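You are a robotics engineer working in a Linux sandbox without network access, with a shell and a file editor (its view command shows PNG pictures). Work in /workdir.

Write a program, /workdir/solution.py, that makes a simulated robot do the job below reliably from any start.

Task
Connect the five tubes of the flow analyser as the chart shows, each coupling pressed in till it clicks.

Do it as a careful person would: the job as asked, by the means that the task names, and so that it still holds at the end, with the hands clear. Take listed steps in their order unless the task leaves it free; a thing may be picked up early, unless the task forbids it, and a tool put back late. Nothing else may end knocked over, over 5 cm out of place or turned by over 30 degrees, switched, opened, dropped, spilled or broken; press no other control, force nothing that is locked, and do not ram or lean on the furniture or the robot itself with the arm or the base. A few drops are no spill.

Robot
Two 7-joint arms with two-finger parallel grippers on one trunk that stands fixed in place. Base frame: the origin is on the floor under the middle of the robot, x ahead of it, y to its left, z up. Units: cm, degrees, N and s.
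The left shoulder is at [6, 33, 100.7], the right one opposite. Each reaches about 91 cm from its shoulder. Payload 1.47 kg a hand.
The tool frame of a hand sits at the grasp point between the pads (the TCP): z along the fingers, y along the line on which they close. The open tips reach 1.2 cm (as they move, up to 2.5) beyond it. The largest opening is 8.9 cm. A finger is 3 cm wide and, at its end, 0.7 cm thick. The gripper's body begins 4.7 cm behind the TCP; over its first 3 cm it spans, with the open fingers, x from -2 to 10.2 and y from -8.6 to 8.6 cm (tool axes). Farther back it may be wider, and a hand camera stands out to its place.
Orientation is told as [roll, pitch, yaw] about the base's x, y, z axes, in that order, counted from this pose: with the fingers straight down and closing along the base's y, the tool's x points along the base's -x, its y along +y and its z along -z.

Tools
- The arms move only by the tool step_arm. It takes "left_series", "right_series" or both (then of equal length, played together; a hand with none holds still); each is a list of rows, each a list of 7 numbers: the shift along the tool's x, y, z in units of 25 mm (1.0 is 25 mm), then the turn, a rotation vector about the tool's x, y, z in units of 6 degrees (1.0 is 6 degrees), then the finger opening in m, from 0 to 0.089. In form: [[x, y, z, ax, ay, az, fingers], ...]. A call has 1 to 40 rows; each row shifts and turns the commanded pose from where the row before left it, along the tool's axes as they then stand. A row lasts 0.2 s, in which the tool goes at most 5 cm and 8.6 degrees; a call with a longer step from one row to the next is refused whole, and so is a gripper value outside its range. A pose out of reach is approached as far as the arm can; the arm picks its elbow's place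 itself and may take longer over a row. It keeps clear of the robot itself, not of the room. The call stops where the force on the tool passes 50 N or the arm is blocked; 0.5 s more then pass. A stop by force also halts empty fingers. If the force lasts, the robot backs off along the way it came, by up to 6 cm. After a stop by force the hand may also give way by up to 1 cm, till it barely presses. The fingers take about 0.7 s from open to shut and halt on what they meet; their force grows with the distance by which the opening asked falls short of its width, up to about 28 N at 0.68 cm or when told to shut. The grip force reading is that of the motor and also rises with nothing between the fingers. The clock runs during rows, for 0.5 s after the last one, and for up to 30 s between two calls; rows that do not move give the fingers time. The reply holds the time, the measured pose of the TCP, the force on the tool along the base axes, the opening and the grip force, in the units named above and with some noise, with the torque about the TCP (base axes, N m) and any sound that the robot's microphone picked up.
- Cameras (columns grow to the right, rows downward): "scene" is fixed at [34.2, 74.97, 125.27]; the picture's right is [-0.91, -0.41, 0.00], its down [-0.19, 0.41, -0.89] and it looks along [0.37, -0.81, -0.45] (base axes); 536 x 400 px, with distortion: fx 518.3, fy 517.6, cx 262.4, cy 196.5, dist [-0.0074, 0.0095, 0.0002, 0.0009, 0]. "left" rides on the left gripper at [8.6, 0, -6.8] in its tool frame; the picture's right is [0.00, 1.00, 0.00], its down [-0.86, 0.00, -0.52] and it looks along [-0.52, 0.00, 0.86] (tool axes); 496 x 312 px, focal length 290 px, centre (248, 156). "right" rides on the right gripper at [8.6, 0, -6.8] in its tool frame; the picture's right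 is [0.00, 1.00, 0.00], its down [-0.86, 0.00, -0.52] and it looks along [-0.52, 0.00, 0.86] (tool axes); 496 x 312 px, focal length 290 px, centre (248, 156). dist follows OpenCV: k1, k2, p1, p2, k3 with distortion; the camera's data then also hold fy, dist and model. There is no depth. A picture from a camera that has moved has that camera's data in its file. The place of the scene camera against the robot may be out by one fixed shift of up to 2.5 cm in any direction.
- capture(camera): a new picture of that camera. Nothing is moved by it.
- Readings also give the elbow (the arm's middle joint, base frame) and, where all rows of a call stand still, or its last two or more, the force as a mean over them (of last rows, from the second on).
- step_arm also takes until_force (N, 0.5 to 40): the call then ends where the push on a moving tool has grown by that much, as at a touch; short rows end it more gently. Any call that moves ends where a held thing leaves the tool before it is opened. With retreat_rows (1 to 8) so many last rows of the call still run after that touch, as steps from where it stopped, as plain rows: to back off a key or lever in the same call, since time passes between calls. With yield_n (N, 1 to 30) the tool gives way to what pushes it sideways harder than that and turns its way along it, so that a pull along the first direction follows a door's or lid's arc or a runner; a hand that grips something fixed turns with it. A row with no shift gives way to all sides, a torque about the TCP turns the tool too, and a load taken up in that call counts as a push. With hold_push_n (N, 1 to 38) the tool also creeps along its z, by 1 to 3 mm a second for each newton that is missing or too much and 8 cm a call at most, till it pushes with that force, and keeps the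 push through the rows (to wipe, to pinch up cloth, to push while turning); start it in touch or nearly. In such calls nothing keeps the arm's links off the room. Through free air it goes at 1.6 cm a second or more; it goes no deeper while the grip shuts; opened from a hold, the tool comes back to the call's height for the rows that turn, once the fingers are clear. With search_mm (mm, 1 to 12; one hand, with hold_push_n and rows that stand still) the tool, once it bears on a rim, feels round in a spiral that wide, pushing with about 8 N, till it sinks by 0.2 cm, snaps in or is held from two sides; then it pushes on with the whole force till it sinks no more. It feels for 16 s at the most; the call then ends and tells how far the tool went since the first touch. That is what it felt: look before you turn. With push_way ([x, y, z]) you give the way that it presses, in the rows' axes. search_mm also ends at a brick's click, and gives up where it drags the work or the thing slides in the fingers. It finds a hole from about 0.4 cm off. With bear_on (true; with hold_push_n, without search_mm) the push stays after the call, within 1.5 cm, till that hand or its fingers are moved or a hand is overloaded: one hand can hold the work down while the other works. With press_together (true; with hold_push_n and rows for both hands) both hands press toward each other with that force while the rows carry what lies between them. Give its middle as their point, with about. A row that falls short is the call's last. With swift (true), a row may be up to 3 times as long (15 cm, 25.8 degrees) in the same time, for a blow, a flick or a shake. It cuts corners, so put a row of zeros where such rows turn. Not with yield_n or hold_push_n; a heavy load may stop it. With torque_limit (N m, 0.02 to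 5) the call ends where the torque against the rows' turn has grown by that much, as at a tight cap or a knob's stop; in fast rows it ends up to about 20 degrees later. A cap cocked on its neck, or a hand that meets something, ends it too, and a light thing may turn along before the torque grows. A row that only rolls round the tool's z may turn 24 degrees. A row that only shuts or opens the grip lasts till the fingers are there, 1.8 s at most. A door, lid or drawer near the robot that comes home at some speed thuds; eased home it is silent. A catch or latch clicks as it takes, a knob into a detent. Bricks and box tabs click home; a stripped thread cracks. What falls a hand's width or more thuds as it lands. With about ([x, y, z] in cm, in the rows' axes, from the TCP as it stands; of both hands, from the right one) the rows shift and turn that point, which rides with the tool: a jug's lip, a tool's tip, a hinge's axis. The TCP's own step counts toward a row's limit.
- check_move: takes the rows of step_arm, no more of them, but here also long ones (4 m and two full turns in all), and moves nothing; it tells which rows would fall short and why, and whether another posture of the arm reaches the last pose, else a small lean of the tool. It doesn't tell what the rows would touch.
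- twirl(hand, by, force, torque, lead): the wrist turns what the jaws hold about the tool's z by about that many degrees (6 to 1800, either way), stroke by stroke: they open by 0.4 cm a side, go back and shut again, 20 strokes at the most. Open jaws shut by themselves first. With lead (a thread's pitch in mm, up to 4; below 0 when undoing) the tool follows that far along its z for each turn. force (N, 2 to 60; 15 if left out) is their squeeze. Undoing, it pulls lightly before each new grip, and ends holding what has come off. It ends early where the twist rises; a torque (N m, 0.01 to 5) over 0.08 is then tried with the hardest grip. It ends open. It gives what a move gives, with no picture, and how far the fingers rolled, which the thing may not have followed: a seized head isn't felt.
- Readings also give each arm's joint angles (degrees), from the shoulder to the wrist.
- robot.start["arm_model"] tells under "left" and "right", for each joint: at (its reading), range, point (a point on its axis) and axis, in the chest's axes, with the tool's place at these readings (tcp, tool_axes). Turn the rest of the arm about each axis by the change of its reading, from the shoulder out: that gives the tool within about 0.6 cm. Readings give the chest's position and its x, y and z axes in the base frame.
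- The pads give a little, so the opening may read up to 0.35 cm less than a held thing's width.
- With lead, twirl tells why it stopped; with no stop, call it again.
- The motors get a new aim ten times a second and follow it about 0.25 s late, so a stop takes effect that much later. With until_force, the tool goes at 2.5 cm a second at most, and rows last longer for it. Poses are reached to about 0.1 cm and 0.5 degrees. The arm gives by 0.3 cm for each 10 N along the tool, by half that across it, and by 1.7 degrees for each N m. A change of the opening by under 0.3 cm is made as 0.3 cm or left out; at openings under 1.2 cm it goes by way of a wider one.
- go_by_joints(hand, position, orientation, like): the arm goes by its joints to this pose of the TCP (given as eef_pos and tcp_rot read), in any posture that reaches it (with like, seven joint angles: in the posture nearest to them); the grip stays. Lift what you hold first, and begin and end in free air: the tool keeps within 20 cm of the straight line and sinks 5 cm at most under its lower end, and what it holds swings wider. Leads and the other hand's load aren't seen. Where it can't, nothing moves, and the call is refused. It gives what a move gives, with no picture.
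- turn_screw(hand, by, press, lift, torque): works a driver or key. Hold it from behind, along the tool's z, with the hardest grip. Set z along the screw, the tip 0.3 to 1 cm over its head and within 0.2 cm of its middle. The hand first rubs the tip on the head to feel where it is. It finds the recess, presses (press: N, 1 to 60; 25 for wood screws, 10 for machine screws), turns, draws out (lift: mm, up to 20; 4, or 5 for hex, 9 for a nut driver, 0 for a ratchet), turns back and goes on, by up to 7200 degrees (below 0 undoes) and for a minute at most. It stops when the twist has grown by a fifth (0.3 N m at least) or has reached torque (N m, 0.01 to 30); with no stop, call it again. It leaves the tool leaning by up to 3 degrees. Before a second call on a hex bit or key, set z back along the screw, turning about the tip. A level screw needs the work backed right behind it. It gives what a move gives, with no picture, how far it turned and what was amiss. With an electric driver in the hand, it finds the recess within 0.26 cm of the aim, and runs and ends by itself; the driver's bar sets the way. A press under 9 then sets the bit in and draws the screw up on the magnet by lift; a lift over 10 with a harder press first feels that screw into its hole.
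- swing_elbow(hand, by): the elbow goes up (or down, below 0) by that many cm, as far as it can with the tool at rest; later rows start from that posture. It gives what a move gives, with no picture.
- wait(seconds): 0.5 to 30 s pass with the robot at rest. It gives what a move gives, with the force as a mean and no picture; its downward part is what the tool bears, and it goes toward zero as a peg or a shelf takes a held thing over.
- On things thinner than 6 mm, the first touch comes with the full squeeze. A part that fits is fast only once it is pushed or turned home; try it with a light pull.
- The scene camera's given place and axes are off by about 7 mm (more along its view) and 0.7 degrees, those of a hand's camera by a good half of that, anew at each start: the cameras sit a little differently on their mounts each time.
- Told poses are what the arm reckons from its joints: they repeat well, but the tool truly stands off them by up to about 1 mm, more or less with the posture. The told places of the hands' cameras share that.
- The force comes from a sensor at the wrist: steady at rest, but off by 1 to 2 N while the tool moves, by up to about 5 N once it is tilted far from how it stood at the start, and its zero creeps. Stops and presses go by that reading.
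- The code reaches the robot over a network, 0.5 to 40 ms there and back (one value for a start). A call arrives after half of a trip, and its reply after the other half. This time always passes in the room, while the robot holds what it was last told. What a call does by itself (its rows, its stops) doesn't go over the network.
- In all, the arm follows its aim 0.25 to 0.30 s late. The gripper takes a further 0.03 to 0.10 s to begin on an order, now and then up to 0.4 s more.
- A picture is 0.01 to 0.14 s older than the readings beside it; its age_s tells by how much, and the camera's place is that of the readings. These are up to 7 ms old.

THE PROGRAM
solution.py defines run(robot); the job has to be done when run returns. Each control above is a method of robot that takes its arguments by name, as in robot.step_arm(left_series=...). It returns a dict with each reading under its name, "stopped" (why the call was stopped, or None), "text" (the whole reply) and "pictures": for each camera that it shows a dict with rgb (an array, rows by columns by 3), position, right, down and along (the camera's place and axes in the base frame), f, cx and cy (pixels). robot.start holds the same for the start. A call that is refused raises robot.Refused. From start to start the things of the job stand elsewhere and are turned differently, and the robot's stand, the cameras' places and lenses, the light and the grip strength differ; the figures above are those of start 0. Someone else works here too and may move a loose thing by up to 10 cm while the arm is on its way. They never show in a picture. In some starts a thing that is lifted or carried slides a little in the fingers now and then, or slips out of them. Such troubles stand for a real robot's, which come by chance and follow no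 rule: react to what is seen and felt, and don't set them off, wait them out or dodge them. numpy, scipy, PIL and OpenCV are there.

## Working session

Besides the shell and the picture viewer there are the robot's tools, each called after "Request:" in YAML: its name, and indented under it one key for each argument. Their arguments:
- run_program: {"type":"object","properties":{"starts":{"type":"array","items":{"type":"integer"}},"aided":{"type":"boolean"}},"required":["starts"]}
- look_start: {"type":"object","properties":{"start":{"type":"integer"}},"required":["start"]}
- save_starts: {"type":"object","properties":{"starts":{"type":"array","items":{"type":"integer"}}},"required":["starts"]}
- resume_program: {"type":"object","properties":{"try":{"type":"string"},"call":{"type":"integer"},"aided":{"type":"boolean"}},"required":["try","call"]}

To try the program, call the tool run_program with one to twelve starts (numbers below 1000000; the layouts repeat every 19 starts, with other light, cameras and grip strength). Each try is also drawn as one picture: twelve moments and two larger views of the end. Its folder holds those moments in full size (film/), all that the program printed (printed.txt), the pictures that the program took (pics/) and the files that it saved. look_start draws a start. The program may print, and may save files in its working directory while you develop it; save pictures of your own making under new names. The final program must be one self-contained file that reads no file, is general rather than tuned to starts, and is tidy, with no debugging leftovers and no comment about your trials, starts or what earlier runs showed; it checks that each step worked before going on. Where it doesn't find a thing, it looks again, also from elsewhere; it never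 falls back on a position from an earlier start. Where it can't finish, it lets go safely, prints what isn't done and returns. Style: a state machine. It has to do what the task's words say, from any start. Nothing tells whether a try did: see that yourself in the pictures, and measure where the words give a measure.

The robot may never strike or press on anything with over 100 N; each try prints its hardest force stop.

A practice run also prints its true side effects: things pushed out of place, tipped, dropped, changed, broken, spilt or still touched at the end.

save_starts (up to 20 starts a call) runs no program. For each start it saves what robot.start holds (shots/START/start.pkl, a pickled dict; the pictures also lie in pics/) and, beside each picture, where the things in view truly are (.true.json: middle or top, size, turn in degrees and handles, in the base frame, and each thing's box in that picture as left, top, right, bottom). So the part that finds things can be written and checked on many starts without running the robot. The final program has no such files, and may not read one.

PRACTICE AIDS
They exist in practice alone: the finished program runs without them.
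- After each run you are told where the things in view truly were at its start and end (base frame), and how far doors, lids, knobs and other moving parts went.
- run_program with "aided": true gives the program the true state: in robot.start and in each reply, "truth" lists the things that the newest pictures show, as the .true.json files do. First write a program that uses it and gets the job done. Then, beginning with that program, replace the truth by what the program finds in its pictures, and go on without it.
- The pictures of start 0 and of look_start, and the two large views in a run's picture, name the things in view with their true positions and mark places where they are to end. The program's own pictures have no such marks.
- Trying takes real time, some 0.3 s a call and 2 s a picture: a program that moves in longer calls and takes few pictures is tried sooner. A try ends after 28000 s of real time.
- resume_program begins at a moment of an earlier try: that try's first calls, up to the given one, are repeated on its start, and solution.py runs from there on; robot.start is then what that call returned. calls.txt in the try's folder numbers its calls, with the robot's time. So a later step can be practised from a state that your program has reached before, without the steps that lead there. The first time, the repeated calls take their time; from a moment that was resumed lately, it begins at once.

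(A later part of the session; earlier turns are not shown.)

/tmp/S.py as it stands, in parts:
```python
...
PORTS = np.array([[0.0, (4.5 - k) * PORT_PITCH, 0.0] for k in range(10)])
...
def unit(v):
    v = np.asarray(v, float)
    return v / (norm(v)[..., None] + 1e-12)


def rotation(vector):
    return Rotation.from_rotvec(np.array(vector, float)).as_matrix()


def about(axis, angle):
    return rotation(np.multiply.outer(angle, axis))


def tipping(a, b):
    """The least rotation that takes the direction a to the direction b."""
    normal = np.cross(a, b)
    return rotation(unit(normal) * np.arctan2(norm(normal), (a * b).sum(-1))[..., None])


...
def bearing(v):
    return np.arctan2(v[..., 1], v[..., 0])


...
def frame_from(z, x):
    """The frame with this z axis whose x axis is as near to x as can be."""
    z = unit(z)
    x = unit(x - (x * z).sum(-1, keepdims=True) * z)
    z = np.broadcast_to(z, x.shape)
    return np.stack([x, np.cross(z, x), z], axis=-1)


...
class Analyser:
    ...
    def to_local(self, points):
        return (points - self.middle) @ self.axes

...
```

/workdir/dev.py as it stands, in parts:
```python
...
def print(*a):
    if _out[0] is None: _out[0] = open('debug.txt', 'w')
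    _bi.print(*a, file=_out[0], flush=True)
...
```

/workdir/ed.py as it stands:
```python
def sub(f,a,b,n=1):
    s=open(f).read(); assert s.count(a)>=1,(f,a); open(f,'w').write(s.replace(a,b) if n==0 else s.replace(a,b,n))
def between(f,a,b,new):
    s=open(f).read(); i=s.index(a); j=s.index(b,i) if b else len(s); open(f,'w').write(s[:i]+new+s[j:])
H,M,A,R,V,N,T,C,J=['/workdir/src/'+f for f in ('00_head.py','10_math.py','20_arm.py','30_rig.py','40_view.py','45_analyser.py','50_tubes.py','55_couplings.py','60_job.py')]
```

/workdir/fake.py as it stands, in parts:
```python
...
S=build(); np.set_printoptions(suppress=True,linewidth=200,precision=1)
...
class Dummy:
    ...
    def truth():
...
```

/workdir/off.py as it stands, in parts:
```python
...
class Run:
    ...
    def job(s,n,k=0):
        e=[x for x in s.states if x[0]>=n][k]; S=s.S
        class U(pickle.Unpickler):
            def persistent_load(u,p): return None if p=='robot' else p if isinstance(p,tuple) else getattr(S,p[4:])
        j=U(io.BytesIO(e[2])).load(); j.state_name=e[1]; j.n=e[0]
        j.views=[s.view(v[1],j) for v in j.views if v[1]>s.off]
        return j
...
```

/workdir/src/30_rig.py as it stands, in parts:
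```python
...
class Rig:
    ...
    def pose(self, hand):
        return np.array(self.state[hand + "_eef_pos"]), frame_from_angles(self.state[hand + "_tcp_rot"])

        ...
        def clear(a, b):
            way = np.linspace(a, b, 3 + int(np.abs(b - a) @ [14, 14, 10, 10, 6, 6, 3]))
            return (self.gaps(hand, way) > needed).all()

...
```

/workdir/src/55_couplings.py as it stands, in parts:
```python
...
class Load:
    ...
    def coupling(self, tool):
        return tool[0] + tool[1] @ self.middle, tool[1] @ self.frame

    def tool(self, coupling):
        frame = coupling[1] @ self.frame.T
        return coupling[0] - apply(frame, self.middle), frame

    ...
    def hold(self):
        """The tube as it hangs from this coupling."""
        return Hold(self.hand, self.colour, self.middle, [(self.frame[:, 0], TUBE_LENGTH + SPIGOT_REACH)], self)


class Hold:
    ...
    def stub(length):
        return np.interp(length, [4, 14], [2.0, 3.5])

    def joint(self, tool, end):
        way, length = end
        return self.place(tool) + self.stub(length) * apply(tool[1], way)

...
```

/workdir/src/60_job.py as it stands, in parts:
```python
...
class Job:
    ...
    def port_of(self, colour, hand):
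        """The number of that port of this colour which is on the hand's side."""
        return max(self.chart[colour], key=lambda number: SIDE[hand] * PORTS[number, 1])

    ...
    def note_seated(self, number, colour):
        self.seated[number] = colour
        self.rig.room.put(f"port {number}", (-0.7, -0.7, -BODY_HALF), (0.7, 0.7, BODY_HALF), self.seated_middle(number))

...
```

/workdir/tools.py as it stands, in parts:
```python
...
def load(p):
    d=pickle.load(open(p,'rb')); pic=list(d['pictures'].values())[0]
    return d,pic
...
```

```bash
cd /workdir && sed -n 340,670p src/60_job.py
```

```text
            if found:
                coupling, sureness, witnesses = min(found, key=lambda f: norm(f[0][0] - guess) - 3 * f[2])
                if attempt > 2 or sureness > 1 and witnesses > 1 + fresh:
                    self.coupling = coupling
                    hold.ends.sort(key=lambda end: norm(hold.hanging(tool, end) - coupling[0]) * fresh)
                    return self.present
            target = coupling[0] if found else guess + rise * UP
        self.check_hold()
        if self.spare_end:
            return self.change_ends
        raise Setback(f"no {hold.colour} coupling is seen hanging from the {hold.hand} hand")

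    def change_ends(self):
        """Turns to the other end of a pinched tube."""
        self.hold.ends.reverse()
        self.coupling, self.rounds, self.spare_end = None, 0, False
        return self.inspect

    def seat_cost(self, hand, q):
        """A cost for each posture in which the hand seats a coupling and lets it go; infinite without room for that."""
        gap, link_gap = self.rig.room_gaps(hand, q, self.NARROW_GAPE).min(axis=1), self.rig.link_gap(hand, q)
        cost = 4 * self.rig.arms[hand].strain(q) + 4 * np.maximum(0, 0.5 - gap) + np.maximum(0, 4 - link_gap)
        return np.where((gap > 0.1) & (link_gap > 1.5), cost, np.inf)

    @staticmethod
    def spigot_cost(ways):
        """A cost for seating a coupling with its spigot heading these ways: high if the tube leaves along the row."""
        return 2 * np.sin(ways) ** 2 + 0.3 * (1 - np.cos(ways))

    def seatings(self):
        """The grips with which the free hand can serve its port: slants, turns, ways of the spigot, and costs."""
        hand, count = OTHER[self.hold.hand], 24
        number = self.port_of(self.hold.colour, hand)
        slants, ways = np.meshgrid(np.linspace(-0.45, 1.05, 16), np.arange(count) * 2 * np.pi / count, indexing="ij")
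        q, index = self.rig.arms[hand].postures(*grip_pose(upright(self.port(number), -SEATED_DEPTH, ways.ravel()), slants.ravel(), 0.0))
        cost = np.full(ways.size, np.inf)
        if len(q):
            np.minimum.at(cost, index, self.seat_cost(hand, q))
        cost = cost.reshape(ways.shape) + (slants - 0.45) ** 2
        turns, cost = np.repeat([0, np.pi], len(cost)), np.vstack([cost, np.roll(cost, count // 2, axis=1)]) + self.spigot_cost(ways[0])
        fit = np.flatnonzero(cost.min(axis=1) < cost.min() + 5)
        if not len(fit):
            raise Setback(f"the {hand} hand has no room at port {number + 1}")
        return np.column_stack([np.tile(slants[:, 0], 2), turns, ways[0, cost.argmin(axis=1)], cost.min(axis=1)])[fit]

    def takes(self, couplings, holder, seatings):
        """For each hanging coupling, posture of the holding arm and seating, ways for the free hand to take it.

        Gives their costs, and for each the index of its coupling, the posture that it begins in, the slant and the turn.
        """
        rig, hold, hand = self.rig, self.hold, OTHER[self.hold.hand]
        arm, (slants, turns, ways, cost) = rig.arms[hand], seatings.T
        skews = np.clip(self.random.normal(0, 0.12, len(turns)), -0.25, 0.25)
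        grips = grip_pose(couplings, slants, turns + skews)
        q, index = arm.postures(*grips)
        if not len(q):
            return np.array([np.inf]), [0], q, slants, turns
        cost = (cost + 2 * np.abs(skews) + 0.4 * arm.awkwardness(*grips))[index]
        slants, turns, ways, couplings = slants[index], (turns + skews)[index], ways[index], pick(couplings, index)
        back, out = arm.follow(q, backed(pick(grips, index), self.STAND_OFF), 2)
        way = np.concatenate([q[:, None], back, arm.plainer(back[:, -1])[:, None]], axis=1)
        cost += 4 * arm.strain(way).max(axis=1) + np.abs(way[:, -1] - way[:, -2]).max(axis=1)

        tools = pick(rig.arms[hold.hand].forward(holder), index)
        spigots = couplings[0] + 2.5 * couplings[1][:, :, 0]
        tube = np.concatenate([np.linspace(spigots, hold.joint(tools, hold.ends[0]), 10, axis=1), hold.strands(tools)[:, 10:]], axis=1)
        centres, radii = rig.balls(hold.hand, holder)
        room, apart, untouched = np.min([[rig.room.gaps(*balls).min(axis=1), gap_between(balls, (centres[index], radii)),
                                          np.minimum(gap_between(balls, (tube, np.zeros(tube.shape[1]))), rig.loops_gap(balls))]
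                                         for k in range(4) for balls in [rig.balls(hand, way[:, k], self.WIDE_GAPE)]], axis=0)
        cost += np.maximum(0, 4 - room) + np.maximum(0, 4 - apart) + 2 * np.maximum(0, 1.5 - untouched)
        if hold.load:
            hover = grip_pose(upright(self.port(self.port_of(hold.colour, hand)), self.HOVER, ways), slants, turns)
            forth, over = arm.follow(q, hover, 6, arm.rolls_to(q, hover[1]))
            cost += np.where(over, 0.4 * np.abs(forth[:, -1] - q).max(axis=1), 4)
        cost[~(out & Arm.plain(way[:, -1]) & (room > 1.6) & (apart > 1.2))] = np.inf
        return cost, index, way[:, -1], slants, turns

    def presentation(self, seatings):
        """The best move of the holding hand that lets the other take the coupling: cost, goal, roll, coupling's pose."""
        rig, hold, hand, count = self.rig, self.hold, OTHER[self.hold.hand], 20000
        tool, seatings, length = rig.pose(hold.hand), self.random.choice(seatings, count), hold.ends[0][1]
        poses, rolls = self.holding_poses(hold, self.exchange_places(hold, count), np.interp(length, [8, 16], [1.4, 1.15]))
        hung = hold.swung(self.coupling, tool, poses)
        costs = self.exposure(hold, poses, hung[0]) + 0.2 * np.abs(rolls) + 0.04 * norm(poses[0] - tool[0])
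        costs += np.interp(length, [8, 16], [0.2, 0.8]) * norm(turn_between(self.coupling[1], hung[1]))
        grips = grip_pose(hung, seatings[:, 0], seatings[:, 1])
        rough = costs + seatings[:, 3] + rig.arms[hold.hand].awkwardness(*poses) + rig.arms[hand].awkwardness(*backed(grips, 6))
        rough += np.interp(norm(backed(poses, 20)[0] - backed(grips, 20)[0]), [15, 27], [12, 0])
        fit = np.argsort(rough)[:600]
        way, cost = rig.glides(hold.hand, pick(poses, fit), rolls[fit], count=10, alone=False)
        best = np.argsort(cost + rough[fit])[:300]
        fit, way, cost = fit[best], way[best], cost[best] + costs[fit[best]]
        taking, index, *_ = self.takes(pick(hung, fit), way[:, -1], seatings[fit])
        total = taking + cost[index]
        choice = fit[index[total.argmin()]]
        return total.min(), pick(poses, choice), rolls[choice], pick(hung, choice)

    def present(self):
        """Leaves the coupling as it hangs if the free hand can take it well, and else turns and moves it."""
        rig, hold, count = self.rig, self.hold, 150
        self.check_hold()
        self.rounds += 1
        seatings = self.seatings()
        copies = np.tile(self.coupling[0], (count, 1)), np.tile(self.coupling[1], (count, 1, 1))
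        cost, _, postures, slants, turns = self.takes(copies, rig.joints(hold.hand, count), self.random.choice(seatings, count))
        stay = cost.min() + self.exposure(hold, rig.pose(hold.hand), self.coupling[0])
        self.grips = [(postures[i], slants[i], turns[i]) for i in np.argsort(cost)[:5] if cost[i] < np.inf]
        if stay < 4 + 2.5 * self.rounds and self.rounds < 7:
            return self.take
        move, goal, roll, coupling = self.presentation(seatings) if self.rounds < 6 else (np.inf,) * 4
        if self.spare_end and (min(stay, move) > self.HARD_TAKE or self.rounds > 3):
            return self.change_ends
        if stay < move + 2 and self.rounds < 7:
            return self.take
        if move == np.inf:
            raise Setback(f"the {hold.colour} coupling can't be brought where it can be taken")
        self.make_way(goal, roll)
        self.move_hold(goal, roll)
        self.coupling = coupling
        return self.inspect

    def make_way(self, goal, roll):
        """Parks the free hand if it is near the way that the holding hand or its tube will go."""
        rig, hold = self.rig, self.hold
        way, _ = rig.arms[hold.hand].follow(rig.joints(hold.hand), goal, 10, roll)
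        other, tube = rig.balls(OTHER[hold.hand]), hold.strands(rig.arms[hold.hand].forward(way[0]))
        gaps = gap_between(rig.balls(hold.hand, way[0]), other), gap_between((tube, np.full(tube.shape[1], 3.0)), other)
        if np.min(gaps) < 4:
            rig.park(OTHER[hold.hand])
        if rig.glides(hold.hand, pick(goal, None), roll, count=10)[1][0] == np.inf:
            raise Setback(f"the {hold.hand} hand has no room to turn the {hold.colour} tube")

    def take(self):
        """The free hand takes the hanging coupling by its top end."""
        rig, hold, hand = self.rig, self.hold, OTHER[self.hold.hand]
        self.note_loose_things()
        rig.fingers(hand, self.WIDE_GAPE)
        grip = next((grip for posture, *grip in self.grips if rig.travel(hand, posture)), None)
        if grip is None:
            self.rounds += 1
            return self.inspect
        planned = self.coupling
        if not rig.glide({hand: backed(grip_pose(planned, *grip), self.STAND_OFF)}):
            return self.try_again
        for distance in (5.0, 0.0):
            self.views.append(rig.look(hand))
            coupling, shares = fit_body(self.views, hold.colour, self.coupling, [0.7, 0.7, 0.7, 0.2, 0.2])
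            self.coupling, _ = oriented(self.views, hold.colour, coupling)
            if shares[-1] < 0.4 or norm(turn_between(planned[1], self.coupling[1])) > 0.6:
                return self.try_again
            if not rig.glide({hand: backed(grip_pose(self.coupling, *grip), distance)}, step=1.0, until_force=5):
                return self.try_again
        rig.fingers(hand, 0)
        load = Load(hand, hold.colour, rig.pose(hand), self.coupling)
        if not 1.3 < rig.width(hand) < 1.65 or load.measure(rig.look(hand), self.random, np.inf) > 0.5:
            return self.try_again
        self.load, self.coupling, self.rounds = load, None, 0
        return self.carry if hold.load else self.hand_over

    def try_again(self):
        hand = OTHER[self.hold.hand]
        self.rig.let_go(hand, self.WIDE_GAPE)
        self.rounds += 1
        return self.inspect

    def escort(self, way, anchor, tether):
        """A move of the holding hand that keeps it near the anchor while the other arm goes this way: cost, goal, roll."""
        rig, hold, count = self.rig, self.hold, 900
        rise = self.random.uniform(-0.1, 1.3, (count, 1))
        ways = np.cos(rise) * heading(self.random.uniform(-np.pi, np.pi, count)) + np.sin(rise) * UP
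        places = anchor + ways * tether * self.random.uniform(0.7, 1.0, (count, 1))
        poses, rolls = self.holding_poses(hold, places)
        mine, cost = rig.glides(hold.hand, poses, rolls, len(way), alone=False)
        others = [rig.balls(self.load.hand, q[None], self.NARROW_GAPE) for q in way]
        apart = np.min([gap_between(rig.balls(hold.hand, q), other) for q, other in zip(mine.swapaxes(0, 1), others)], axis=0)
        tube = np.linspace(anchor, places, 12, axis=1)[:, 3:]
        cost += 1.5 * np.maximum(0, 5 - apart) + np.maximum(0, 2 - gap_between((tube, np.zeros(9)), others[-1]))
        cost += 0.6 * np.abs(rolls) + 0.3 * np.maximum(0, -8 - self.analyser.to_local(places)[:, 0])
        cost[apart < 1.2] = np.inf
        return cost.min(), pick(poses, cost.argmin()), rolls[cost.argmin()]

    def move_both(self, goals, rolls):
        arrived = self.rig.glide(goals, rolls, until_force=self.GUARD + 2)
        self.check_load()
        if not arrived:
            raise Setback(f"the {self.load.colour} coupling was held back on its way")

    def check_load(self):
        if self.rig.width(self.load.hand) < 1.2:
            raise Setback(f"the {self.load.colour} coupling slipped out of the {self.load.hand} hand")

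    def hand_over(self):
        """The pinching hand lets go, so that the tube hangs from the coupling that was taken; a low one is raised first."""
        rig, old, new = self.rig, self.hold, self.load.hold()
        tether = norm(old.place(rig.pose(old.hand)) - new.place(rig.pose(new.hand))) - 3
        if tether > 9 and (plan := self.dangling(new, alone=False)):
            way, goal, roll = plan
            cost, aside, twist = self.escort(way, new.place(goal), tether)
            if cost < np.inf:
                self.move_both({new.hand: goal, old.hand: aside}, {new.hand: roll, old.hand: twist})
        self.hold, self.load, self.spare_end = new, None, False
        rig.let_go(old.hand, 2.5)
        self.note_loose_things()
        rig.park(old.hand)
        return self.dangle

    # ---- states: plugging

    def carry(self):
        """Brings the coupling upright over its port, while the other hand, if it has the other end, keeps near."""
        rig, load, hand = self.rig, self.load, self.load.hand
        number, ways = self.port_of(load.colour, hand), np.linspace(-np.pi, np.pi, 48, endpoint=False)
        above, seats = (load.tool(upright(self.port(number), height, ways)) for height in (self.HOVER, -SEATED_DEPTH))
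        twists = rig.arms[hand].rolls_to(rig.joints(hand), above[1])
        way, cost = rig.glides(hand, above, twists, count=10, alone=not self.hold)
        down, made = rig.arms[hand].follow(way[:, -1], seats, 1)
        cost = np.where(made, cost + self.seat_cost(hand, down[:, 0]) + self.spigot_cost(ways) + 0.3 * np.abs(twists), np.inf)
        plans = []
        for i in np.argsort(cost)[:7:3] if self.hold else [cost.argmin()]:
            goals, rolls, total = {hand: pick(above, i)}, {hand: twists[i]}, cost[i]
            if self.hold and total < np.inf:
                extra, *move = self.escort(np.vstack([way[i], down[i]]), self.seated_middle(number), self.TETHER)
                (goals[self.hold.hand], rolls[self.hold.hand]), total = move, total + extra
            plans.append((total, goals, rolls))
        total, goals, rolls = min(plans, key=lambda plan: plan[0])
        if total == np.inf:
            return self.ease
        self.move_both(goals, rolls)
        return self.plug

    def ease(self):
        """Brings the hand with the coupling to an easier posture near by, from which it may find a way to its port."""
        rig, hand, own = self.rig, self.load.hand, self.load.hold()
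        self.rounds += 1
        other = self.hold.place(rig.pose(self.hold.hand)) if self.hold else self.port(self.port_of(own.colour, OTHER[hand]))
        places = own.place(rig.pose(hand)) + self.random.normal(0, 4, (500, 3))
        poses, rolls = self.holding_poses(own, places, 0.7)
        way, cost = rig.glides(hand, poses, rolls, count=10)
        cost = np.where(norm(places - other) < self.TETHER, cost + 0.3 * np.abs(way[:, -1, 6]), np.inf)
        if self.rounds > 3 or cost.min() == np.inf:
            raise Setback(f"the {hand} hand has no way to port {self.port_of(own.colour, hand) + 1}")
        self.move_both({hand: pick(poses, cost.argmin())}, {hand: rolls[cost.argmin()]})
        return self.carry

    def plug(self):
        """Sets the pin on the port, feels it in, and presses till it clicks."""
        rig, load, hand = self.rig, self.load, self.load.hand
        number = self.port_of(load.colour, hand)
        for attempt in range(4):
            view = rig.look(hand)
            load.measure(view, self.random, 0.1 if attempt else 0.3)
            port = self.port(number) + self.analyser.offset(view)
            way = bearing(load.coupling(view.tool)[1][None, :, 0])
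            near, seat = (pick(load.tool(upright(port, height, way)), 0) for height in (0.9, -SEATED_DEPTH))
            if rig.glide({hand: near}, step=0.6, until_force=5):
                rig.glide({hand: seat}, step=0.3, until_force=3)
                clicked = rig.heard("snap")
                for feeling in ({"search_mm": 6 + 2 * attempt}, {}):
                    rig.still_rows(hand, 6, hold_push_n=37, push_way=(-UP @ rig.pose(hand)[1]).tolist(), **feeling)
                    if clicked or rig.heard("snap"):
                        self.note_seated(number, load.colour)
                        return self.leave
                    if rig.pose(hand)[0][2] > seat[0][2] + 0.8:
                        break
            self.check_load()
            pos, frame = rig.pose(hand)
            rig.glide({hand: (pos + 3 * UP, frame)}, step=0.3, until_force=self.GUARD)
        raise Setback(f"the {load.colour} coupling doesn't click into port {number + 1}")

    def leave(self):
        """Lets the plugged coupling go; and makes room for the other hand, if that has one still."""
        rig, hand = self.rig, self.load.hand
        self.load = None
        rig.fingers(hand, self.NARROW_GAPE)
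        rig.glide({hand: backed(rig.pose(hand), 4)}, step=0.8, until_force=self.GUARD)
        rig.let_go(hand, self.NARROW_GAPE)
        if not self.hold:
            return self.survey
        self.check_hold()
        self.note_loose_things()
        rig.park(hand)
        self.load, self.hold, self.rounds = self.hold.load, None, 0
        return self.carry

    # ---- states: ending, well or badly

    def lay_down(self, hold):
        """Lays the tube along the table on the hand's own side; or lowers it where it is, if it is held back."""
        rig, hand, count = self.rig, hold.hand, 600
        free = len(self.open_ports(hold.colour)) == 2
        for lowering in (False, True):
            u, v, w = self.analyser.to_local(hold.place(rig.pose(hand)))
            if free:
                ideal = (0, 36 * SIDE[hand], -3) if lowering else (14, 34 * SIDE[hand], max(w, 15) - 4)
            else:
                ideal = max(u, -5), v, -3 if lowering else w
            shifts = self.random.normal(0, 1, (count, 3)) * self.random.uniform(0, 9, (count, 1))
            poses, rolls = self.holding_poses(hold, self.analyser.to_base(ideal + shifts))
            cost = rig.glides(hand, poses, rolls)[1] + 0.6 * norm(shifts) + np.abs(rolls)
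            best = cost.argmin()
            free &= cost[best] < np.inf and rig.glide({hand: pick(poses, best)}, {hand: rolls[best]}, until_force=self.GUARD)

    def recover(self):
        """Puts down whatever is held, and takes stock afresh."""
        rig, holds = self.rig, [hold for hold in (self.load and self.load.hold(), self.hold) if hold]
        self.load = self.hold = self.coupling = None
        self.views = []
        last = next((hold for hold in holds[::-1] if rig.width(hold.hand) > 0.12), None)
        for hold in sorted(holds, key=lambda hold: hold is last):
            if hold is last:
                self.lay_down(hold)
            rig.let_go(hold.hand, 3.5)
        if self.setbacks > self.MOST_SETBACKS + 2:
            return None
        return self.finish if self.setbacks > self.MOST_SETBACKS else self.survey if self.chart else self.find_analyser

    def finish(self):
        undone = [c for c in COLOURS if not self.chart or self.open_ports(c)]
        print(f"Not done: tubes not fully connected: {', '.join(undone)}." if undone else "All five tubes are connected.")
        for hand in HANDS:
            self.rig.park(hand)
        return None


def run(robot):
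    Job(robot).run()
```

```bash
cd /workdir && cat dev.py mk.py fake.py dbg.sh ed.py
```

```text
# ======== DEV ========
import pickle as _pk, time as _time, sys as _sys, os as _os, traceback as _tb, builtins as _bi, copy as _copy, io as _io
np.set_printoptions(precision=2, suppress=True, linewidth=200)
_out = [None]
def print(*a):
    if _out[0] is None: _out[0] = open('debug.txt', 'w')
    _bi.print(*a, file=_out[0], flush=True)
class _Log:
    def __init__(self, robot, n=0):
        self.r = robot; self.start = robot.start; self.Refused = robot.Refused; self.n = n; self.t0 = _time.time()
        self.f = open('log.pkl', 'wb'); _pk.dump(('start', {}, robot.start), self.f); self.t = robot.start.get('t', 0); self.truth = None
    def __getattr__(self, name):
        fn = getattr(self.r, name)
        def call(**kw):
            self.n += 1
            try:
                rep = fn(**kw)
            except self.Refused as e:
                _pk.dump((name, kw, 'REFUSED ' + str(e)), self.f); self.f.flush()
                print('   [%d] %s REFUSED %s' % (self.n, name, str(e)[:100])); raise
            _pk.dump((name, kw, rep), self.f); self.f.flush()
            self.t = rep.get('t', self.t); self.truth = rep.get('truth', self.truth)
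            if name == 'go_by_joints':
                d = np.array(rep[kw['hand'] + '_joint angles']) - kw['like']
                if np.abs(d).max() > 12: print('   [%d] posture off' % self.n, d.round())
            if rep.get('stopped') or rep.get('heard') or 'out of reach' in rep.get('text', ''):
                print('   [%d] t%.0f %s stopped=%s heard=%s %s' % (self.n, self.t, name, str(rep.get('stopped'))[11:90], rep.get('heard'), 'OUT OF REACH' if 'out of reach' in rep.get('text', '') else ''), rep.get('right the tool went', ''), *[l for l in rep.get('text', '').split('\n') if 'first touch' in l])
            return rep
        return call
class _P(_pk.Pickler):
    def persistent_id(self, o):
        if isinstance(o, _Log): return 'robot'
        if isinstance(o, type) and globals().get(o.__name__) is o: return 'cls:' + o.__name__
        if isinstance(o, View): return ('view', o.n)
class _U(_pk.Unpickler):
    def persistent_load(self, p):
        if p == 'robot': return self.robot
        if isinstance(p, tuple): return p
        return globals()[p[4:]]
_look = Rig.look
def _look2(self, hand):
    v = _look(self, hand); v.n = self.robot.n; v.truth = self.robot.truth; return v
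Rig.look = _look2
def _true(job, c):
    T = [t for t in (job.rig.robot.truth or []) if t['name'] == job_colour(job) + ' coupling']
    if not T: return ''
    t = min(T, key=lambda t: norm(np.array(t['centre']) - c[0]))
    mid = np.array(t['centre']) - 0.3 * c[1][:, 0] - 0.62 * c[1][:, 2]
    return 'err %s tilt %.0f/%s yaw %.0f/%s' % ((c[0] - mid) @ c[1], np.degrees(np.arccos(-c[1][2, 2])), t.get('tilt'), np.degrees(bearing(c[1][:, 1])) % 180, t.get('yaw'))
def job_colour(job): return (job.load or job.hold).colour
_fit = fit_body
def fit_body(views, colour, guess, spread):
    c, s = _fit(views, colour, guess, spread)
    if 0.2 < spread[0] < 1: print('     fit', s, 'moved', (c[0] - guess[0]) @ guess[1], np.degrees(turn_between(guess[1], c[1]) @ guess[1]).round())
    return c, s
_meas = Load.measure
def _meas2(self, view, random, least):
    r = _meas(self, view, random, least); print('     slid %.2f' % r); return r
Load.measure = _meas2
_ta = Job.try_again
_close = Job.close_on
def _close2(self, hand, p):
    print('     pinch', p.tube.colour, hand, 'at', self.analyser.to_local(p.point), 'cost %.1f from_end %.1f side %d tilt %.0f' % (p.cost, p.from_end, p.near_side, np.degrees(np.arccos(-p.pose[1][2, 2]))), p.in_tool)
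    try: _close(self, hand, p)
    finally: print('     closed w', self.rig.width(hand), 'off', (self.rig.pose(hand)[0] - p.pose[0]) @ p.pose[1])
Job.close_on = _close2
_pres = Job.presentation
def _pres2(self, s):
    r = _pres(self, s)
    print('     presentation', r[0], *(() if r[0] == np.inf else ('roll %.0f' % np.degrees(r[2]), 'fingers', r[1][1][:, 2], 'to', self.analyser.to_local(r[3][0]), 'pin', r[3][1][:, 2])))
    return r
Job.presentation = _pres2
def _run(self, state=None):
    state = state or self.find_analyser; log = self.rig.robot; f = open('states.pkl', 'wb'); t0 = _time.time()
    while state:
        b = _io.BytesIO(); _P(b).dump(self); _pk.dump((log.n, state.__name__, b.getvalue()), f); f.flush()
        print('== %s [%d] t%.0f real%.0f' % (state.__name__, log.n, log.t, _time.time() - t0))
        name = state.__name__
        if name == _STOP or log.t > _TMAX: break
        try:
            before = self.coupling
            state = state()
            if name == 'inspect' and self.coupling is not None:
                if before is not None: print('     vs predicted', self.coupling[0] - before[0], np.degrees(turn_between(before[1], self.coupling[1])).round(), 'views', len(self.views))
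                tool = self.rig.pose(self.hold.hand); c = self.coupling
                print('     at', self.analyser.to_local(c[0]), 'pin', c[1][:, 2], 'spigot', c[1][:, 0], 'vs hang', c[0] - self.hold.hanging(tool, self.hold.ends[0]), 'len %.1f' % self.hold.ends[0][1], _true(self, c), 'views', len(self.views))
            if name in ('take', 'plug') and self.load:
                port = self.port_of(self.load.colour, self.load.hand); cc = self.load.coupling(self.rig.pose(self.load.hand))
                print('     port', port + 1, self.load.hand, 'in hand', self.load.middle, 'slant %.0f%s' % (np.degrees(np.arctan2(-self.load.frame[0, 2], self.load.frame[2, 2])), '+' if self.load.frame[0, 0] > 0 else '-'), 'way %.0f' % np.degrees(bearing(cc[1][:, 0])) if name == 'plug' else '', 'w', self.rig.width(self.load.hand), 'at', self.analyser.to_local(cc[0]) - PORTS[port])
            if name == 'survey': print('     seated', sorted(k + 1 for k in self.seated), {c: (len(t.points), len(t.bodies)) for c, t in self.tubes.items()})
        except Setback as setback:
            print('SETBACK', setback); _bi.print('t%.0f' % log.t, setback); self.setbacks += 1; state = self.recover
            if self.setbacks > _SETBACKS: break
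    _bi.print('seated', len(self.seated), 'setbacks', self.setbacks, 't', round(log.t))
def run(robot):
    try:
        if _RESUME:
            import base64, zlib
            n, name, blob = _pk.loads(zlib.decompress(base64.b64decode(_RESUME))); log = _Log(robot, n)
            u = _U(_io.BytesIO(blob)); u.robot = log; job = u.load(); job.views = []
            if 'left_eef_pos' in robot.start: job.rig.state = robot.start
            _run(job, getattr(job, name))
        else: _run(Job(_Log(robot)))
    except Exception:
        print(_tb.format_exc()); _bi.print(_tb.format_exc()[-600:])
"""python3 mk.py [final] [stop=NAME] [tmax=S] [setbacks=N] [resume=RUN:CALL]"""
import sys,glob,pickle,zlib,base64
o=dict(a.split('=') for a in sys.argv[1:] if '=' in a)
src=''.join(open(f).read() for f in sorted(glob.glob('/workdir/src/*.py')))
if 'final' not in sys.argv:
    res=''
    if 'resume' in o:
        d,n=o['resume'].split(':'); f=open(sorted(glob.glob('/workdir/runs/%s*'%d))[0]+'/states.pkl','rb'); L=[]
        while True:
            try: L.append(pickle.load(f))
            except EOFError: break
        e=[x for x in L if x[0]==int(n)][int(o.get('k',0))]; print('resume at',e[:2]); res=base64.b64encode(zlib.compress(pickle.dumps(e))).decode()
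    src+=open('/workdir/dev.py').read()+'_STOP, _TMAX, _SETBACKS = %r, %s, %s\n_RESUME = %r\n'%(o.get('stop'),o.get('tmax',4000),o.get('setbacks',99),res)
compile(src,'s','exec'); open('/workdir/solution.py','w').write(src); print(len(src.splitlines()),'lines')
"""kinematic dry run of the planners: python3 fake.py layouts..."""
from off import *
import time,traceback
S=build(); np.set_printoptions(suppress=True,linewidth=200,precision=1)
class Fake:
    class Refused(Exception): pass
    def __init__(s,st):
        s.start=dict(st); s.st=dict(st); s.t=0; s.arms=S.Rig(s).arms; s.q={h:np.radians(st[h+'_joint angles']) for h in S.HANDS}; s.shut={h:0 for h in S.HANDS}; s.mingap=99
    def reply(s,**k):
        for h in S.HANDS:
            p,f,_,_=s.arms[h].forward(s.q[h][None]); s.st[h+'_eef_pos']=p[0].tolist(); s.st[h+'_tcp_rot']=S.angles_from_frame(f[0]).tolist(); s.st[h+'_joint angles']=np.degrees(s.q[h]).tolist()
        return {**s.st,'stopped':None,'text':'','heard':None,'t':s.t,**k}
    def go_by_joints(s,hand,like,**k):
        if like[5]<-20: print('   J6',round(like[5]))
        s.q[hand]=np.radians(like); s.t+=2.3; return s.reply()
    def step_arm(s,**k):
        text=''; dt=0
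        for h in S.HANDS:
            rows=k.get(h+'_series')
            if not rows: continue
            p,f,_,_=s.arms[h].forward(s.q[h][None]); d=0.5
            for r in rows:
                assert S.norm(np.array(r[:3]))<=2 and S.norm(np.array(r[3:6]))<=1.43,r
                p=p+f[0]@r[:3]*2.5; f=f@S.rotation(np.radians(6)*np.array(r[3:6])); d+=max(0.2,S.norm(np.array(r[:3])) if 'until_force' in k else 0)
                q,ok=s.arms[h].inverse(p,f,s.q[h][None],5); s.q[h]=q[0]
                if not ok[0]: text='out of reach'; print('   OUT OF REACH',h); break
            s.st[h+'_gripper_width']=max(r[6]*100,s.shut[h]) if r[6]==0 else r[6]*100; dt=max(dt,d)
        s.t+=dt
        return s.reply(text=text,heard='snap' if 'search_mm' in k else None)
class Dummy:
    def __init__(s,rig,h): s.tool=rig.pose(h); s.eye=s.tool[0]+s.tool[1]@S.CAMERA_AT
S.Rig.look=lambda s,h:Dummy(s,h)
S.Pinch.offset=lambda s,v:np.zeros(3); S.Load.measure=lambda s,*v:0; S.Analyser.offset=lambda s,v:np.zeros(3)
S.fit_body=lambda v,c,g,s:(g,[1]); S.pin_evidence=lambda *a:1; S.oriented=lambda v,c,k:(k,5)
def trial(k,seed=0,verbose=1):
    st,V,A=calibrated(S,k); r=Fake(st); job=S.Job(r); rig=job.rig; job.analyser=A; rig.room.boxes.update(room_of(S,V,A).boxes); rnd=np.random.default_rng(seed)
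    job.chart=dict(red=(0,3),yellow=(1,4),blue=(2,5),green=(6,7),orange=(8,9)); W=[V[i] for i in (0,1,4,5,6,9,10,11)]
    T={c:S.Tube(W,c,rig.room,73.1,87) for c in S.COLOURS}; E=S.Tube(W[:2],'red',rig.room,99,99.1) if 0 else None
    def survey():
        if len(job.seated)==10: return job.finish
        n=[job.look(h,*p) for h in S.HANDS for p in job.SURVEY]
        if not job.seated and verbose: print('  eyes',[None if v is None else A.to_local(v.eye).round().astype(int).tolist() for v in n])
        job.tubes={c:t if job.open_ports(c) else S.Tube(W[:2],c,rig.room,102,102.5) for c,t in T.items()}; job.note_loose_things(); return job.pinch
    job.survey=survey
    rest={}
    def truth():
        h=job.hold; end=h.ends[0]; tool=rig.pose(h.hand); key=(id(h),end); keep.append(h)
        if key not in rest:
            side,L=end; d=S.unit(np.array([side,0,0])+rnd.normal(0,0.3,3))
            pin=S.about(d,np.array(rnd.choice([-1,1])*np.pi/2+rnd.normal(0,0.5 if L<9 else 3)))@S.UP
            f=S.frame_from(pin-(pin@d)*d,-d); f=S.rotation(rnd.normal(0,0.3,3))@f
            rest[key]=d,f,(L+1.35-h.stub(L))*rnd.uniform(0.8,1),rnd.uniform(4.8,7.5)
        d,f,reach,ell=rest[key]; d=tool[1]@d; l=S.unit(d-(reach/ell)**2*S.UP)
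        return h.joint(tool,end)+reach*l,S.tipping(d,l)@tool[1]@f
    keep=[]
    S.find_couplings=lambda *a:[(truth(),5,3)]
    costs=[]; _p=job.presentation
    def pres():
        r=_p(); costs.append(r[0]); return r
    job.presentation=pres
    state=survey; o=[]
    while state:
        name=state.__name__; t=time.time()
        for h in S.HANDS: r.shut[h]=0.3 if name=='pinch' or job.hold and job.hold.hand==h else 1.5
        try: state=state()
        except S.Setback as e:
            o.append('\n     SETBACK(%s) %s\n   '%(name,e)); job.setbacks+=1; c=(job.load or job.hold); state=job.recover
            if c is None: break
            for n in job.chart[c.colour]: job.note_seated(n,c.colour)
        if name=='pinch' and job.hold: o.append('\n   %s %s %.0f:'%(job.hold.colour,job.hold.hand,job.hold.ends[-1][1]))
        if name=='inspect' and job.coupling: o.append('L%.0f/%.0f°'%(job.hold.ends[0][1],np.degrees(np.arccos(-job.coupling[1][2,2]))))
        if name=='present': o.append('P%.0f(%s)'%(time.time()-t,','.join('%.0f'%c for c in costs))); costs.clear()
        if name=='take' and job.load: o.append('take%s s%.0f'%((A.to_local(job.load.coupling(rig.pose(job.load.hand))[0])-S.PORTS[job.load.port]).round().astype(int).tolist(),np.degrees(np.arctan2(-job.load.frame[0,2],job.load.frame[2,2]))))
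        if name=='carry' and job.load: o.append('way%.0f%s'%(np.degrees(S.bearing(rig.pose(job.load.hand)[1][:,2])),'e' if job.hold else ''))
    print(k,' '.join(o),'\n   t',round(r.t))
if __name__=='__main__':
    for k in sys.argv[1:]:
        t=time.time(); trial(int(k)); print('   real',round(time.time()-t))
#!/bin/bash
# dbg.sh RUN [from] [to] : compact debug output
grep -v -E "^ +fit|^== (calib|read_ch|find_an|present|let_go|carry)|vs predicted|closed w" runs/$1/debug.txt | sed -E 's/step_arm stopped=//; s/the force on the tool changed by as much as was asked; *[a-z]* *[a-z]*//; s/heard=None//; s/ real[0-9]*//; s/it sank and bears again, or is held from two sides; the com*//; s/the [a-z]* tool went since the first touch/went/; s/ vs hang \[[^]]*\]//; s/ err \[[^]]*\] tilt [^ ]* yaw [^ ]*//; s/go_by_joints REFUSED.*/REF/; s/row [0-9]* \((.)[a-z]* hand\):/\1/; s/(\.[0-9])[0-9]+/\1/g; s/ in hand .* slant/ slant/; s/ w 1\.. at .*//; s/ fingers \[[^]]*\]//; s/  */ /g; s/\[ /[/g; s/.(red|orange|yellow|green|blue).: //g' | cut -c1-190 | awk '/^==/{printf "\n%s",$0;next}{printf " |%s",$0}' | sed 's/^== //' | sed -n "${2:-1},${3:-999}p"
def sub(f,a,b,n=1):
    s=open(f).read(); assert s.count(a)>=1,(f,a); open(f,'w').write(s.replace(a,b) if n==0 else s.replace(a,b,n))
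def between(f,a,b,new):
    s=open(f).read(); i=s.index(a); j=s.index(b,i) if b else len(s); open(f,'w').write(s[:i]+new+s[j:])
H,M,A,R,V,N,T,C,J=['/workdir/src/'+f for f in ('00_head.py','10_math.py','20_arm.py','30_rig.py','40_view.py','45_analyser.py','50_tubes.py','55_couplings.py','60_job.py')]
```

```bash
cd /workdir && python3 mk.py tmax=1500 setbacks=7 && python3 mk.py final && python3 -m pyflakes solution.py; python3 mk.py tmax=1500 setbacks=7; cat off.py; sed -n 1,60p src/45_analyser.py | head -5; grep -n "def " src/45_analyser.py
```

```text
2088 lines
1979 lines
2088 lines
import pickle,glob,numpy as np,cv2,sys,importlib,types
from tools import grid
def build(parts=None):
    src=''.join(open(f).read() for f in sorted(glob.glob('/workdir/src/*.py')))
    m=types.ModuleType('S'); open('/tmp/S.py','w').write(src); exec(compile(src,'/tmp/S.py','exec'),m.__dict__); sys.modules['S']=m; return m
def readlog(d):
    out=[]
    with open(d+'/log.pkl','rb') as f:
        while True:
            try: out.append(pickle.load(f))
            except Exception: break
    return out
def rundir(s): return sorted(glob.glob('/workdir/runs/*_start%d'%s))[-1]
def shots(d):
    """list of (hand, picture, state, truth)"""
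    L=readlog(d); st=L[0][2]; out=[]
    for name,kw,rep in L[1:]:
        if isinstance(rep,str): continue
        if name=='capture': out.append((kw['camera'],rep['pictures'][kw['camera']],st,rep.get('truth')))
        elif 'left_eef_pos' in rep: st=rep
    return L[0][2],out
SURVEY={s-38:sorted(glob.glob('/workdir/runs/01[345]_start%d'%s))[0] for s in range(38,57)}
def views_of(S,d):
    st,sh=shots(d); cams={h:S.Camera(h) for h in S.HANDS}; V=[]
    for h,p,s,t in sh:
        v=S.View(p,cams[h],(np.array(s[h+'_eef_pos']),S.frame_from_angles(s[h+'_tcp_rot'])),s[h+'_gripper_width']); v.truth=t; v.raw=p['rgb']; v.state=s; V.append(v)
    return st,V
def calibrated(S,k):
    st,V=views_of(S,SURVEY[k]); m,t,mounts=pickle.load(open('/workdir/v/cal.pkl','rb'))[k]
    for v in V: v.camera.mount=mounts[v.camera.hand]; v.settle()
    return st,V,S.Analyser(m,t)
def ortho(v,A,u0,u1,v0,v1,w,ppc,ticks=0):
    U,W=np.meshgrid(np.arange(u1,u0,-1/ppc),np.arange(v1,v0,-1/ppc),indexing='ij')
    px=v.project(A.to_base(np.stack([U,W,np.full_like(U,w)],-1)))[0].astype(np.float32)
    im=cv2.remap((np.clip(v.rgb,0,1)*255).astype(np.uint8)[...,::-1].copy(),px,None,cv2.INTER_CUBIC)
    if ticks:
        for u in np.arange(np.ceil(u0/ticks)*ticks,u1,ticks):
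            r=int((u1-u)*ppc); cv2.line(im,(0,r),(8,r),(0,255,255),1); cv2.putText(im,'%g'%u,(9,r+4),0,0.35,(0,255,255),1)
        for u in np.arange(np.ceil(v0/ticks)*ticks,v1,ticks):
            r=int((v1-u)*ppc); cv2.line(im,(r,0),(r,8),(0,255,255),1); cv2.putText(im,'%g'%u,(r-8,19),0,0.35,(0,255,255),1)
    return im
BGR=dict(zip(("red","orange","yellow","green","blue"),[(0,0,255),(0,140,255),(0,230,230),(0,220,0),(255,120,0)]))
def room_of(S,V,A):
    R=S.Room(); A.furnish(R)
    c=S.read_chart(V[3]) or S.read_chart(V[8]) or (None,A.to_base([30,0,7.5]),0)
    S.put_chart(R,c[1],c[2]); return R
class Plan:
    """top view with a side view below"""
    def __init__(s,A,S,v0=-50,v1=48,ppc=10,u0=-17,u1=30,h=14):
        s.A,s.v1,s.ppc,s.u1,s.u0,s.h=A,v1,ppc,u1,u0,h; s.im=np.full((int((u1-u0+h)*ppc),int((v1-v0)*ppc),3),30,np.uint8)
        for n,(lo,hi) in S.FIXTURES.items():
            cv2.rectangle(s.im,s.top(lo),s.top(hi),(90,90,90),1)
            if n not in('table','wall'): cv2.rectangle(s.im,s.side(lo),s.side(hi),(70,70,70),1)
    def top(s,l): return int((s.v1-l[1])*s.ppc),int((s.u1-l[0])*s.ppc)
    def side(s,l): return int((s.v1-l[1])*s.ppc),int((s.u1-s.u0+s.h-6-l[2])*s.ppc)
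    def dots(s,P,col,r=1,th=-1):
        for l in s.A.to_local(np.reshape(P,(-1,3))):
            cv2.circle(s.im,s.top(l),r,col,th); cv2.circle(s.im,s.side(l),r,col,th)
    def line(s,P,col,th=1):
        L=s.A.to_local(np.reshape(P,(-1,3)))
        for f in (s.top,s.side): cv2.polylines(s.im,[np.array([f(l) for l in L],np.int32)],False,col,th)
import io,os
np.set_printoptions(suppress=True,linewidth=200,precision=2)
class Run:
    """a dev run: log, job states, views by call number"""
    def __init__(s,S,name):
        s.S=S; s.d=sorted(glob.glob('/workdir/runs/%s*'%name))[0]; s.L=readlog(s.d); s.states=[]
        with open(s.d+'/states.pkl','rb') as f:
            while True:
                try: s.states.append(pickle.load(f))
                except Exception: break
        s.off=s.states[0][0]
    def state_at(s,n):
        return next(r for _,_,r in s.L[n-s.off::-1] if not isinstance(r,str) and 'left_eef_pos' in r)
    def view(s,n,job):
        _,kw,rep=s.L[n-s.off]; h=kw['camera']; st=s.state_at(n); S=s.S
        v=S.View(rep['pictures'][h],job.rig.cameras[h],(np.array(st[h+'_eef_pos']),S.frame_from_angles(st[h+'_tcp_rot'])),st[h+'_gripper_width']); v.n=n; v.truth=rep.get('truth'); v.raw=rep['pictures'][h]['rgb']; return v
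    def job(s,n,k=0):
        e=[x for x in s.states if x[0]>=n][k]; S=s.S
        class U(pickle.Unpickler):
            def persistent_load(u,p): return None if p=='robot' else p if isinstance(p,tuple) else getattr(S,p[4:])
        j=U(io.BytesIO(e[2])).load(); j.state_name=e[1]; j.n=e[0]
        j.views=[s.view(v[1],j) for v in j.views if v[1]>s.off]
        return j
    def views(s,a,b,job): return [s.view(n,job) for n in range(a,b+1) if n-s.off<len(s.L) and s.L[n-s.off][0]=='capture']
def bgr(v): return (np.clip(v.rgb,0,1)*255).astype(np.uint8)[...,::-1].copy()
def crop(S,v,colour,at,cs=(),half=45,z=3,mask=True):
    c=v.project(np.array(at,float))[0]; M=np.array([[z,0,z*(half-c[0])],[0,z,z*(half-c[1])]]); size=(2*half*z,)*2
    im=cv2.warpAffine(bgr(v),M,size,flags=cv2.INTER_CUBIC)
    if mask:
        m=cv2.warpAffine(v.edges(colour).astype(np.float32),M,size,borderValue=9)<0
        cv2.drawContours(im,cv2.findContours(m.astype(np.uint8),cv2.RETR_LIST,cv2.CHAIN_APPROX_NONE)[0],-1,(255,0,255),1)
    P=lambda p:tuple(((v.project(p)[0]-c+half)*z).astype(int))
    for m,f in cs:
        for p,w in zip(*S.outline(m,f[:,2],v.eye)):
            if w>.5: cv2.circle(im,P(p),1,(255,255,0),-1)
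        cv2.line(im,P(m+1.5*f[:,2]),P(m+2.75*f[:,2]),(0,255,0),1); cv2.line(im,P(m+.75*f[:,0]),P(m+2*f[:,0]),(255,255,255),1)
    return im

# ---------------------------------------------------------------- the analyser

def dark_spots(view, level):
    """The pixels at which the view shows a small dark spot on a plain bright ground at this level."""
4:def dark_spots(view, level):
23:def rows_of_ten(marks, shortest, longest):
48:def scaled_row(view, places, pitch):
54:def find_analyser(view):
70:def read_chart(view):
90:def finger_tip_pixel(views):
104:    def __init__(self, middle, turn):
108:    def axes(self):
111:    def to_base(self, local):
114:    def to_local(self, points):
117:    def furnish(self, room):
121:    def sightings(self, view, gate):
130:    def offset(self, view):
137:    def calibrate(self, views):
146:        def errors(x, sightings):
165:def put_chart(room, middle, turn):
python3.13: No module named pyflakes
```

```bash
cd /workdir && cat > lint.py <<'EOF'
"""poor man's linter: undefined globals, unused defs/constants, long lines"""
import ast,sys,builtins,glob,re,symtable
src=''.join(open(f).read() for f in sorted(glob.glob('/workdir/src/*.py')))
top=symtable.symtable(src,'s','exec'); G={s.get_name() for s in top.get_symbols() if s.is_assigned() or s.is_imported()}|set(dir(builtins))
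def walk(t):
    for s in t.get_symbols():
        if s.is_global() and s.is_referenced() and s.get_name() not in G: print('undefined',s.get_name(),'in',t.get_name())
        if t.get_type()=='function' and s.is_local() and not s.is_referenced() and not s.get_name().startswith(('_','.')) and s.get_name()!='self':
            if not any(s.get_name() in [x.get_name() for x in c.get_symbols()] for c in t.get_children()): print('unused local',s.get_name(),'in',t.get_name())
    for c in t.get_children(): walk(c)
walk(top)
tree=ast.parse(src); names=set(); attrs=set(); used=set()
for n in ast.walk(tree):
    if isinstance(n,(ast.FunctionDef,ast.ClassDef)): names.add(n.name)
    if isinstance(n,ast.Name): (names if isinstance(n.ctx,ast.Store) and n.id.isupper() else used if isinstance(n.ctx,ast.Load) else set()).add(n.id)
    if isinstance(n,ast.Attribute): (attrs if isinstance(n.ctx,ast.Store) else used).add(n.attr)
print('unused:',sorted((names|attrs)-used-{'__init__'}))
own={n.attr for n in ast.walk(tree) if isinstance(n,ast.Attribute) and isinstance(n.value,ast.Name) and n.value.id in('self','rig','hold','load','arm','view','tube','pinch') or isinstance(n,ast.Attribute) and isinstance(n.value,ast.Attribute) and n.value.attr in('rig','hold','load','analyser')}
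print('unknown attrs:',sorted(own-names-attrs))
print('long lines:',sum(len(l)>130 for l in src.splitlines()))
EOF
python3 lint.py
python3 - <<'EOF'
from ed import *
f='/workdir/fake.py'
between(f,"            s.st[h+'_gripper_width']=","        s.t+=dt","            s.st[h+'_gripper_width']=s.shut(h) if r[6]==0 else r[6]*100; dt=max(dt,d)\n")
sub(f,"s.shut={h:0 for h in S.HANDS}; ","s.shut=lambda h:0; ")
between(f,"    def truth():","if __name__","""    def truth():
        h=job.hold; end=h.ends[0]; tool=rig.pose(h.hand); key=(id(h),end[1]); keep.append(h)
        if key not in rest:
            side,L=end; d=S.unit(side+rnd.normal(0,0.3,3))
            pin=S.about(d,np.array(rnd.choice([-1,1])*np.pi/2+rnd.normal(0,0.5 if L<9 else 3)))@S.UP
            f=S.frame_from(pin-(pin@d)*d,-d); f=S.rotation(rnd.normal(0,0.3,3))@f
            rest[key]=d,f,(L+1.35-h.stub(L))*rnd.uniform(0.8,1),rnd.uniform(4.8,7.5)
        d,f,reach,ell=rest[key]; d=tool[1]@d; l=S.unit(d-(reach/ell)**2*S.UP)
        return h.joint(tool,end)+reach*l,S.tipping(d,l)@tool[1]@f
    keep=[]
    S.find_couplings=lambda *a:[(truth(),5,3)]
    costs=[]; _p=job.presentation
    def pres(s):
        r=_p(s); costs.append(r[0]); return r
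    job.presentation=pres
    state=survey; o=[]; cur=['']
    def shut(h):
        if job.load and job.load.hand==h: return 1.5
        if job.hold and job.hold.hand==h: return 1.5 if job.hold.load else 0.3
        return {'pinch':0.3,'take':1.5}.get(cur[0],0)
    r.shut=shut
    while state:
        name=cur[0]=state.__name__; t=time.time()
        try: state=state()
        except S.Setback as e:
            o.append('\\n     SETBACK(%s) %s\\n   '%(name,e)); job.setbacks+=1; c=(job.load or job.hold); state=job.recover
            if c is None: break
            for n in job.chart[c.colour]: job.note_seated(n,c.colour)
        if name=='pinch' and job.hold: o.append('\\n   %s %s %.0f:'%(job.hold.colour,job.hold.hand,job.hold.ends[-1][1]))
        if name=='inspect' and job.coupling: o.append('L%.0f/%.0f°'%(job.hold.ends[0][1],np.degrees(np.arccos(-job.coupling[1][2,2]))))
        if name=='present': o.append('P%.0f(%s)'%(time.time()-t,','.join('%.0f'%c for c in costs))); costs.clear()
        if name in('ease','change_ends','try_again'): o.append(name.upper())
        if name=='take' and job.load: o.append('take%s s%.0f%s'%((A.to_local(job.load.coupling(rig.pose(job.load.hand))[0])-S.PORTS[job.port_of(job.load.colour,job.load.hand)]).round().astype(int).tolist(),np.degrees(np.arctan2(-job.load.frame[0,2],job.load.frame[2,2])),'+' if job.load.frame[0,0]>0 else '-'))
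        if name=='plug' and job.load: o.append('way%.0f%s'%(np.degrees(S.bearing(job.load.coupling(rig.pose(job.load.hand))[1][:,0])),'e' if job.hold else ''))
    print(k,' '.join(o),'\\n   t',round(r.t))
""")
EOF
OMP_NUM_THREADS=1 timeout 550 python3 fake.py 3 2>&1 | tail -40
```

```text
unused local step in glide
unused local turn in glide
unused local first in glide
unused local fit in reach
unused local vivid in __init__
unused local margin in finger_mask
unused local side in finger_mask
unused local gate in calibrate
unused local cost in pinches
unused local behind in pinches
unused local middle in measure
unused local frame in measure
unused local colour in shows_coupling
unused local place in shows_coupling
unused local tool in strands
unused local view in survey
unused local level in survey
unused local w in burden
unused local made in pinch_options
unused local tools in exposure
unused local tube in takes
unused local centres in takes
unused local radii in takes
unused local postures in present
unused local slants in present
unused local turns in present
unused: []
unknown attrs: ['shape']
long lines: 5
  eyes [[2, 10, 39], [14, 20, 34], [8, 36, 34], [-7, 27, 35], [2, -10, 39], [14, -20, 34], [8, -36, 34], [-7, -27, 35]]
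All five tubes are connected.
3 
   red left 20: L10/91° P2(3) L10/82° P1() take[2, 4, 24] s3- L31/100° P2(5) L31/98° P2(4) L31/98° P1() take[1, -7, 15] s49- way-180e way-180 
   yellow left 22: L8/41° P2(2) L8/41° P1() take[-7, -4, 26] s14+ L31/82° P2(3) L31/80° P1() take[-5, -4, 16] s32- way172e way105 
   orange right 24: L6/29° P2(6) L6/95° P1() take[3, 10, 39] s37+ L31/99° P2(4) L31/99° P1() take[-5, 11, 15] s43- way-60e way-53 
   blue left 23: L7/33° P2(3) L7/38° P1() take[-4, 13, 25] s37+ L31/75° P1() take[-4, -8, 12] s49- way180e way15 
   green right 19: L11/66° P1() take[-4, 6, 21] s54+ L31/120° P3(6) L31/116° P1() take[1, 11, 14] s49- way-90e way-8 
   t 911
   real 74
```

```bash
cd /workdir && python3 mk.py tmax=800 setbacks=4
```

```text
2088 lines
```

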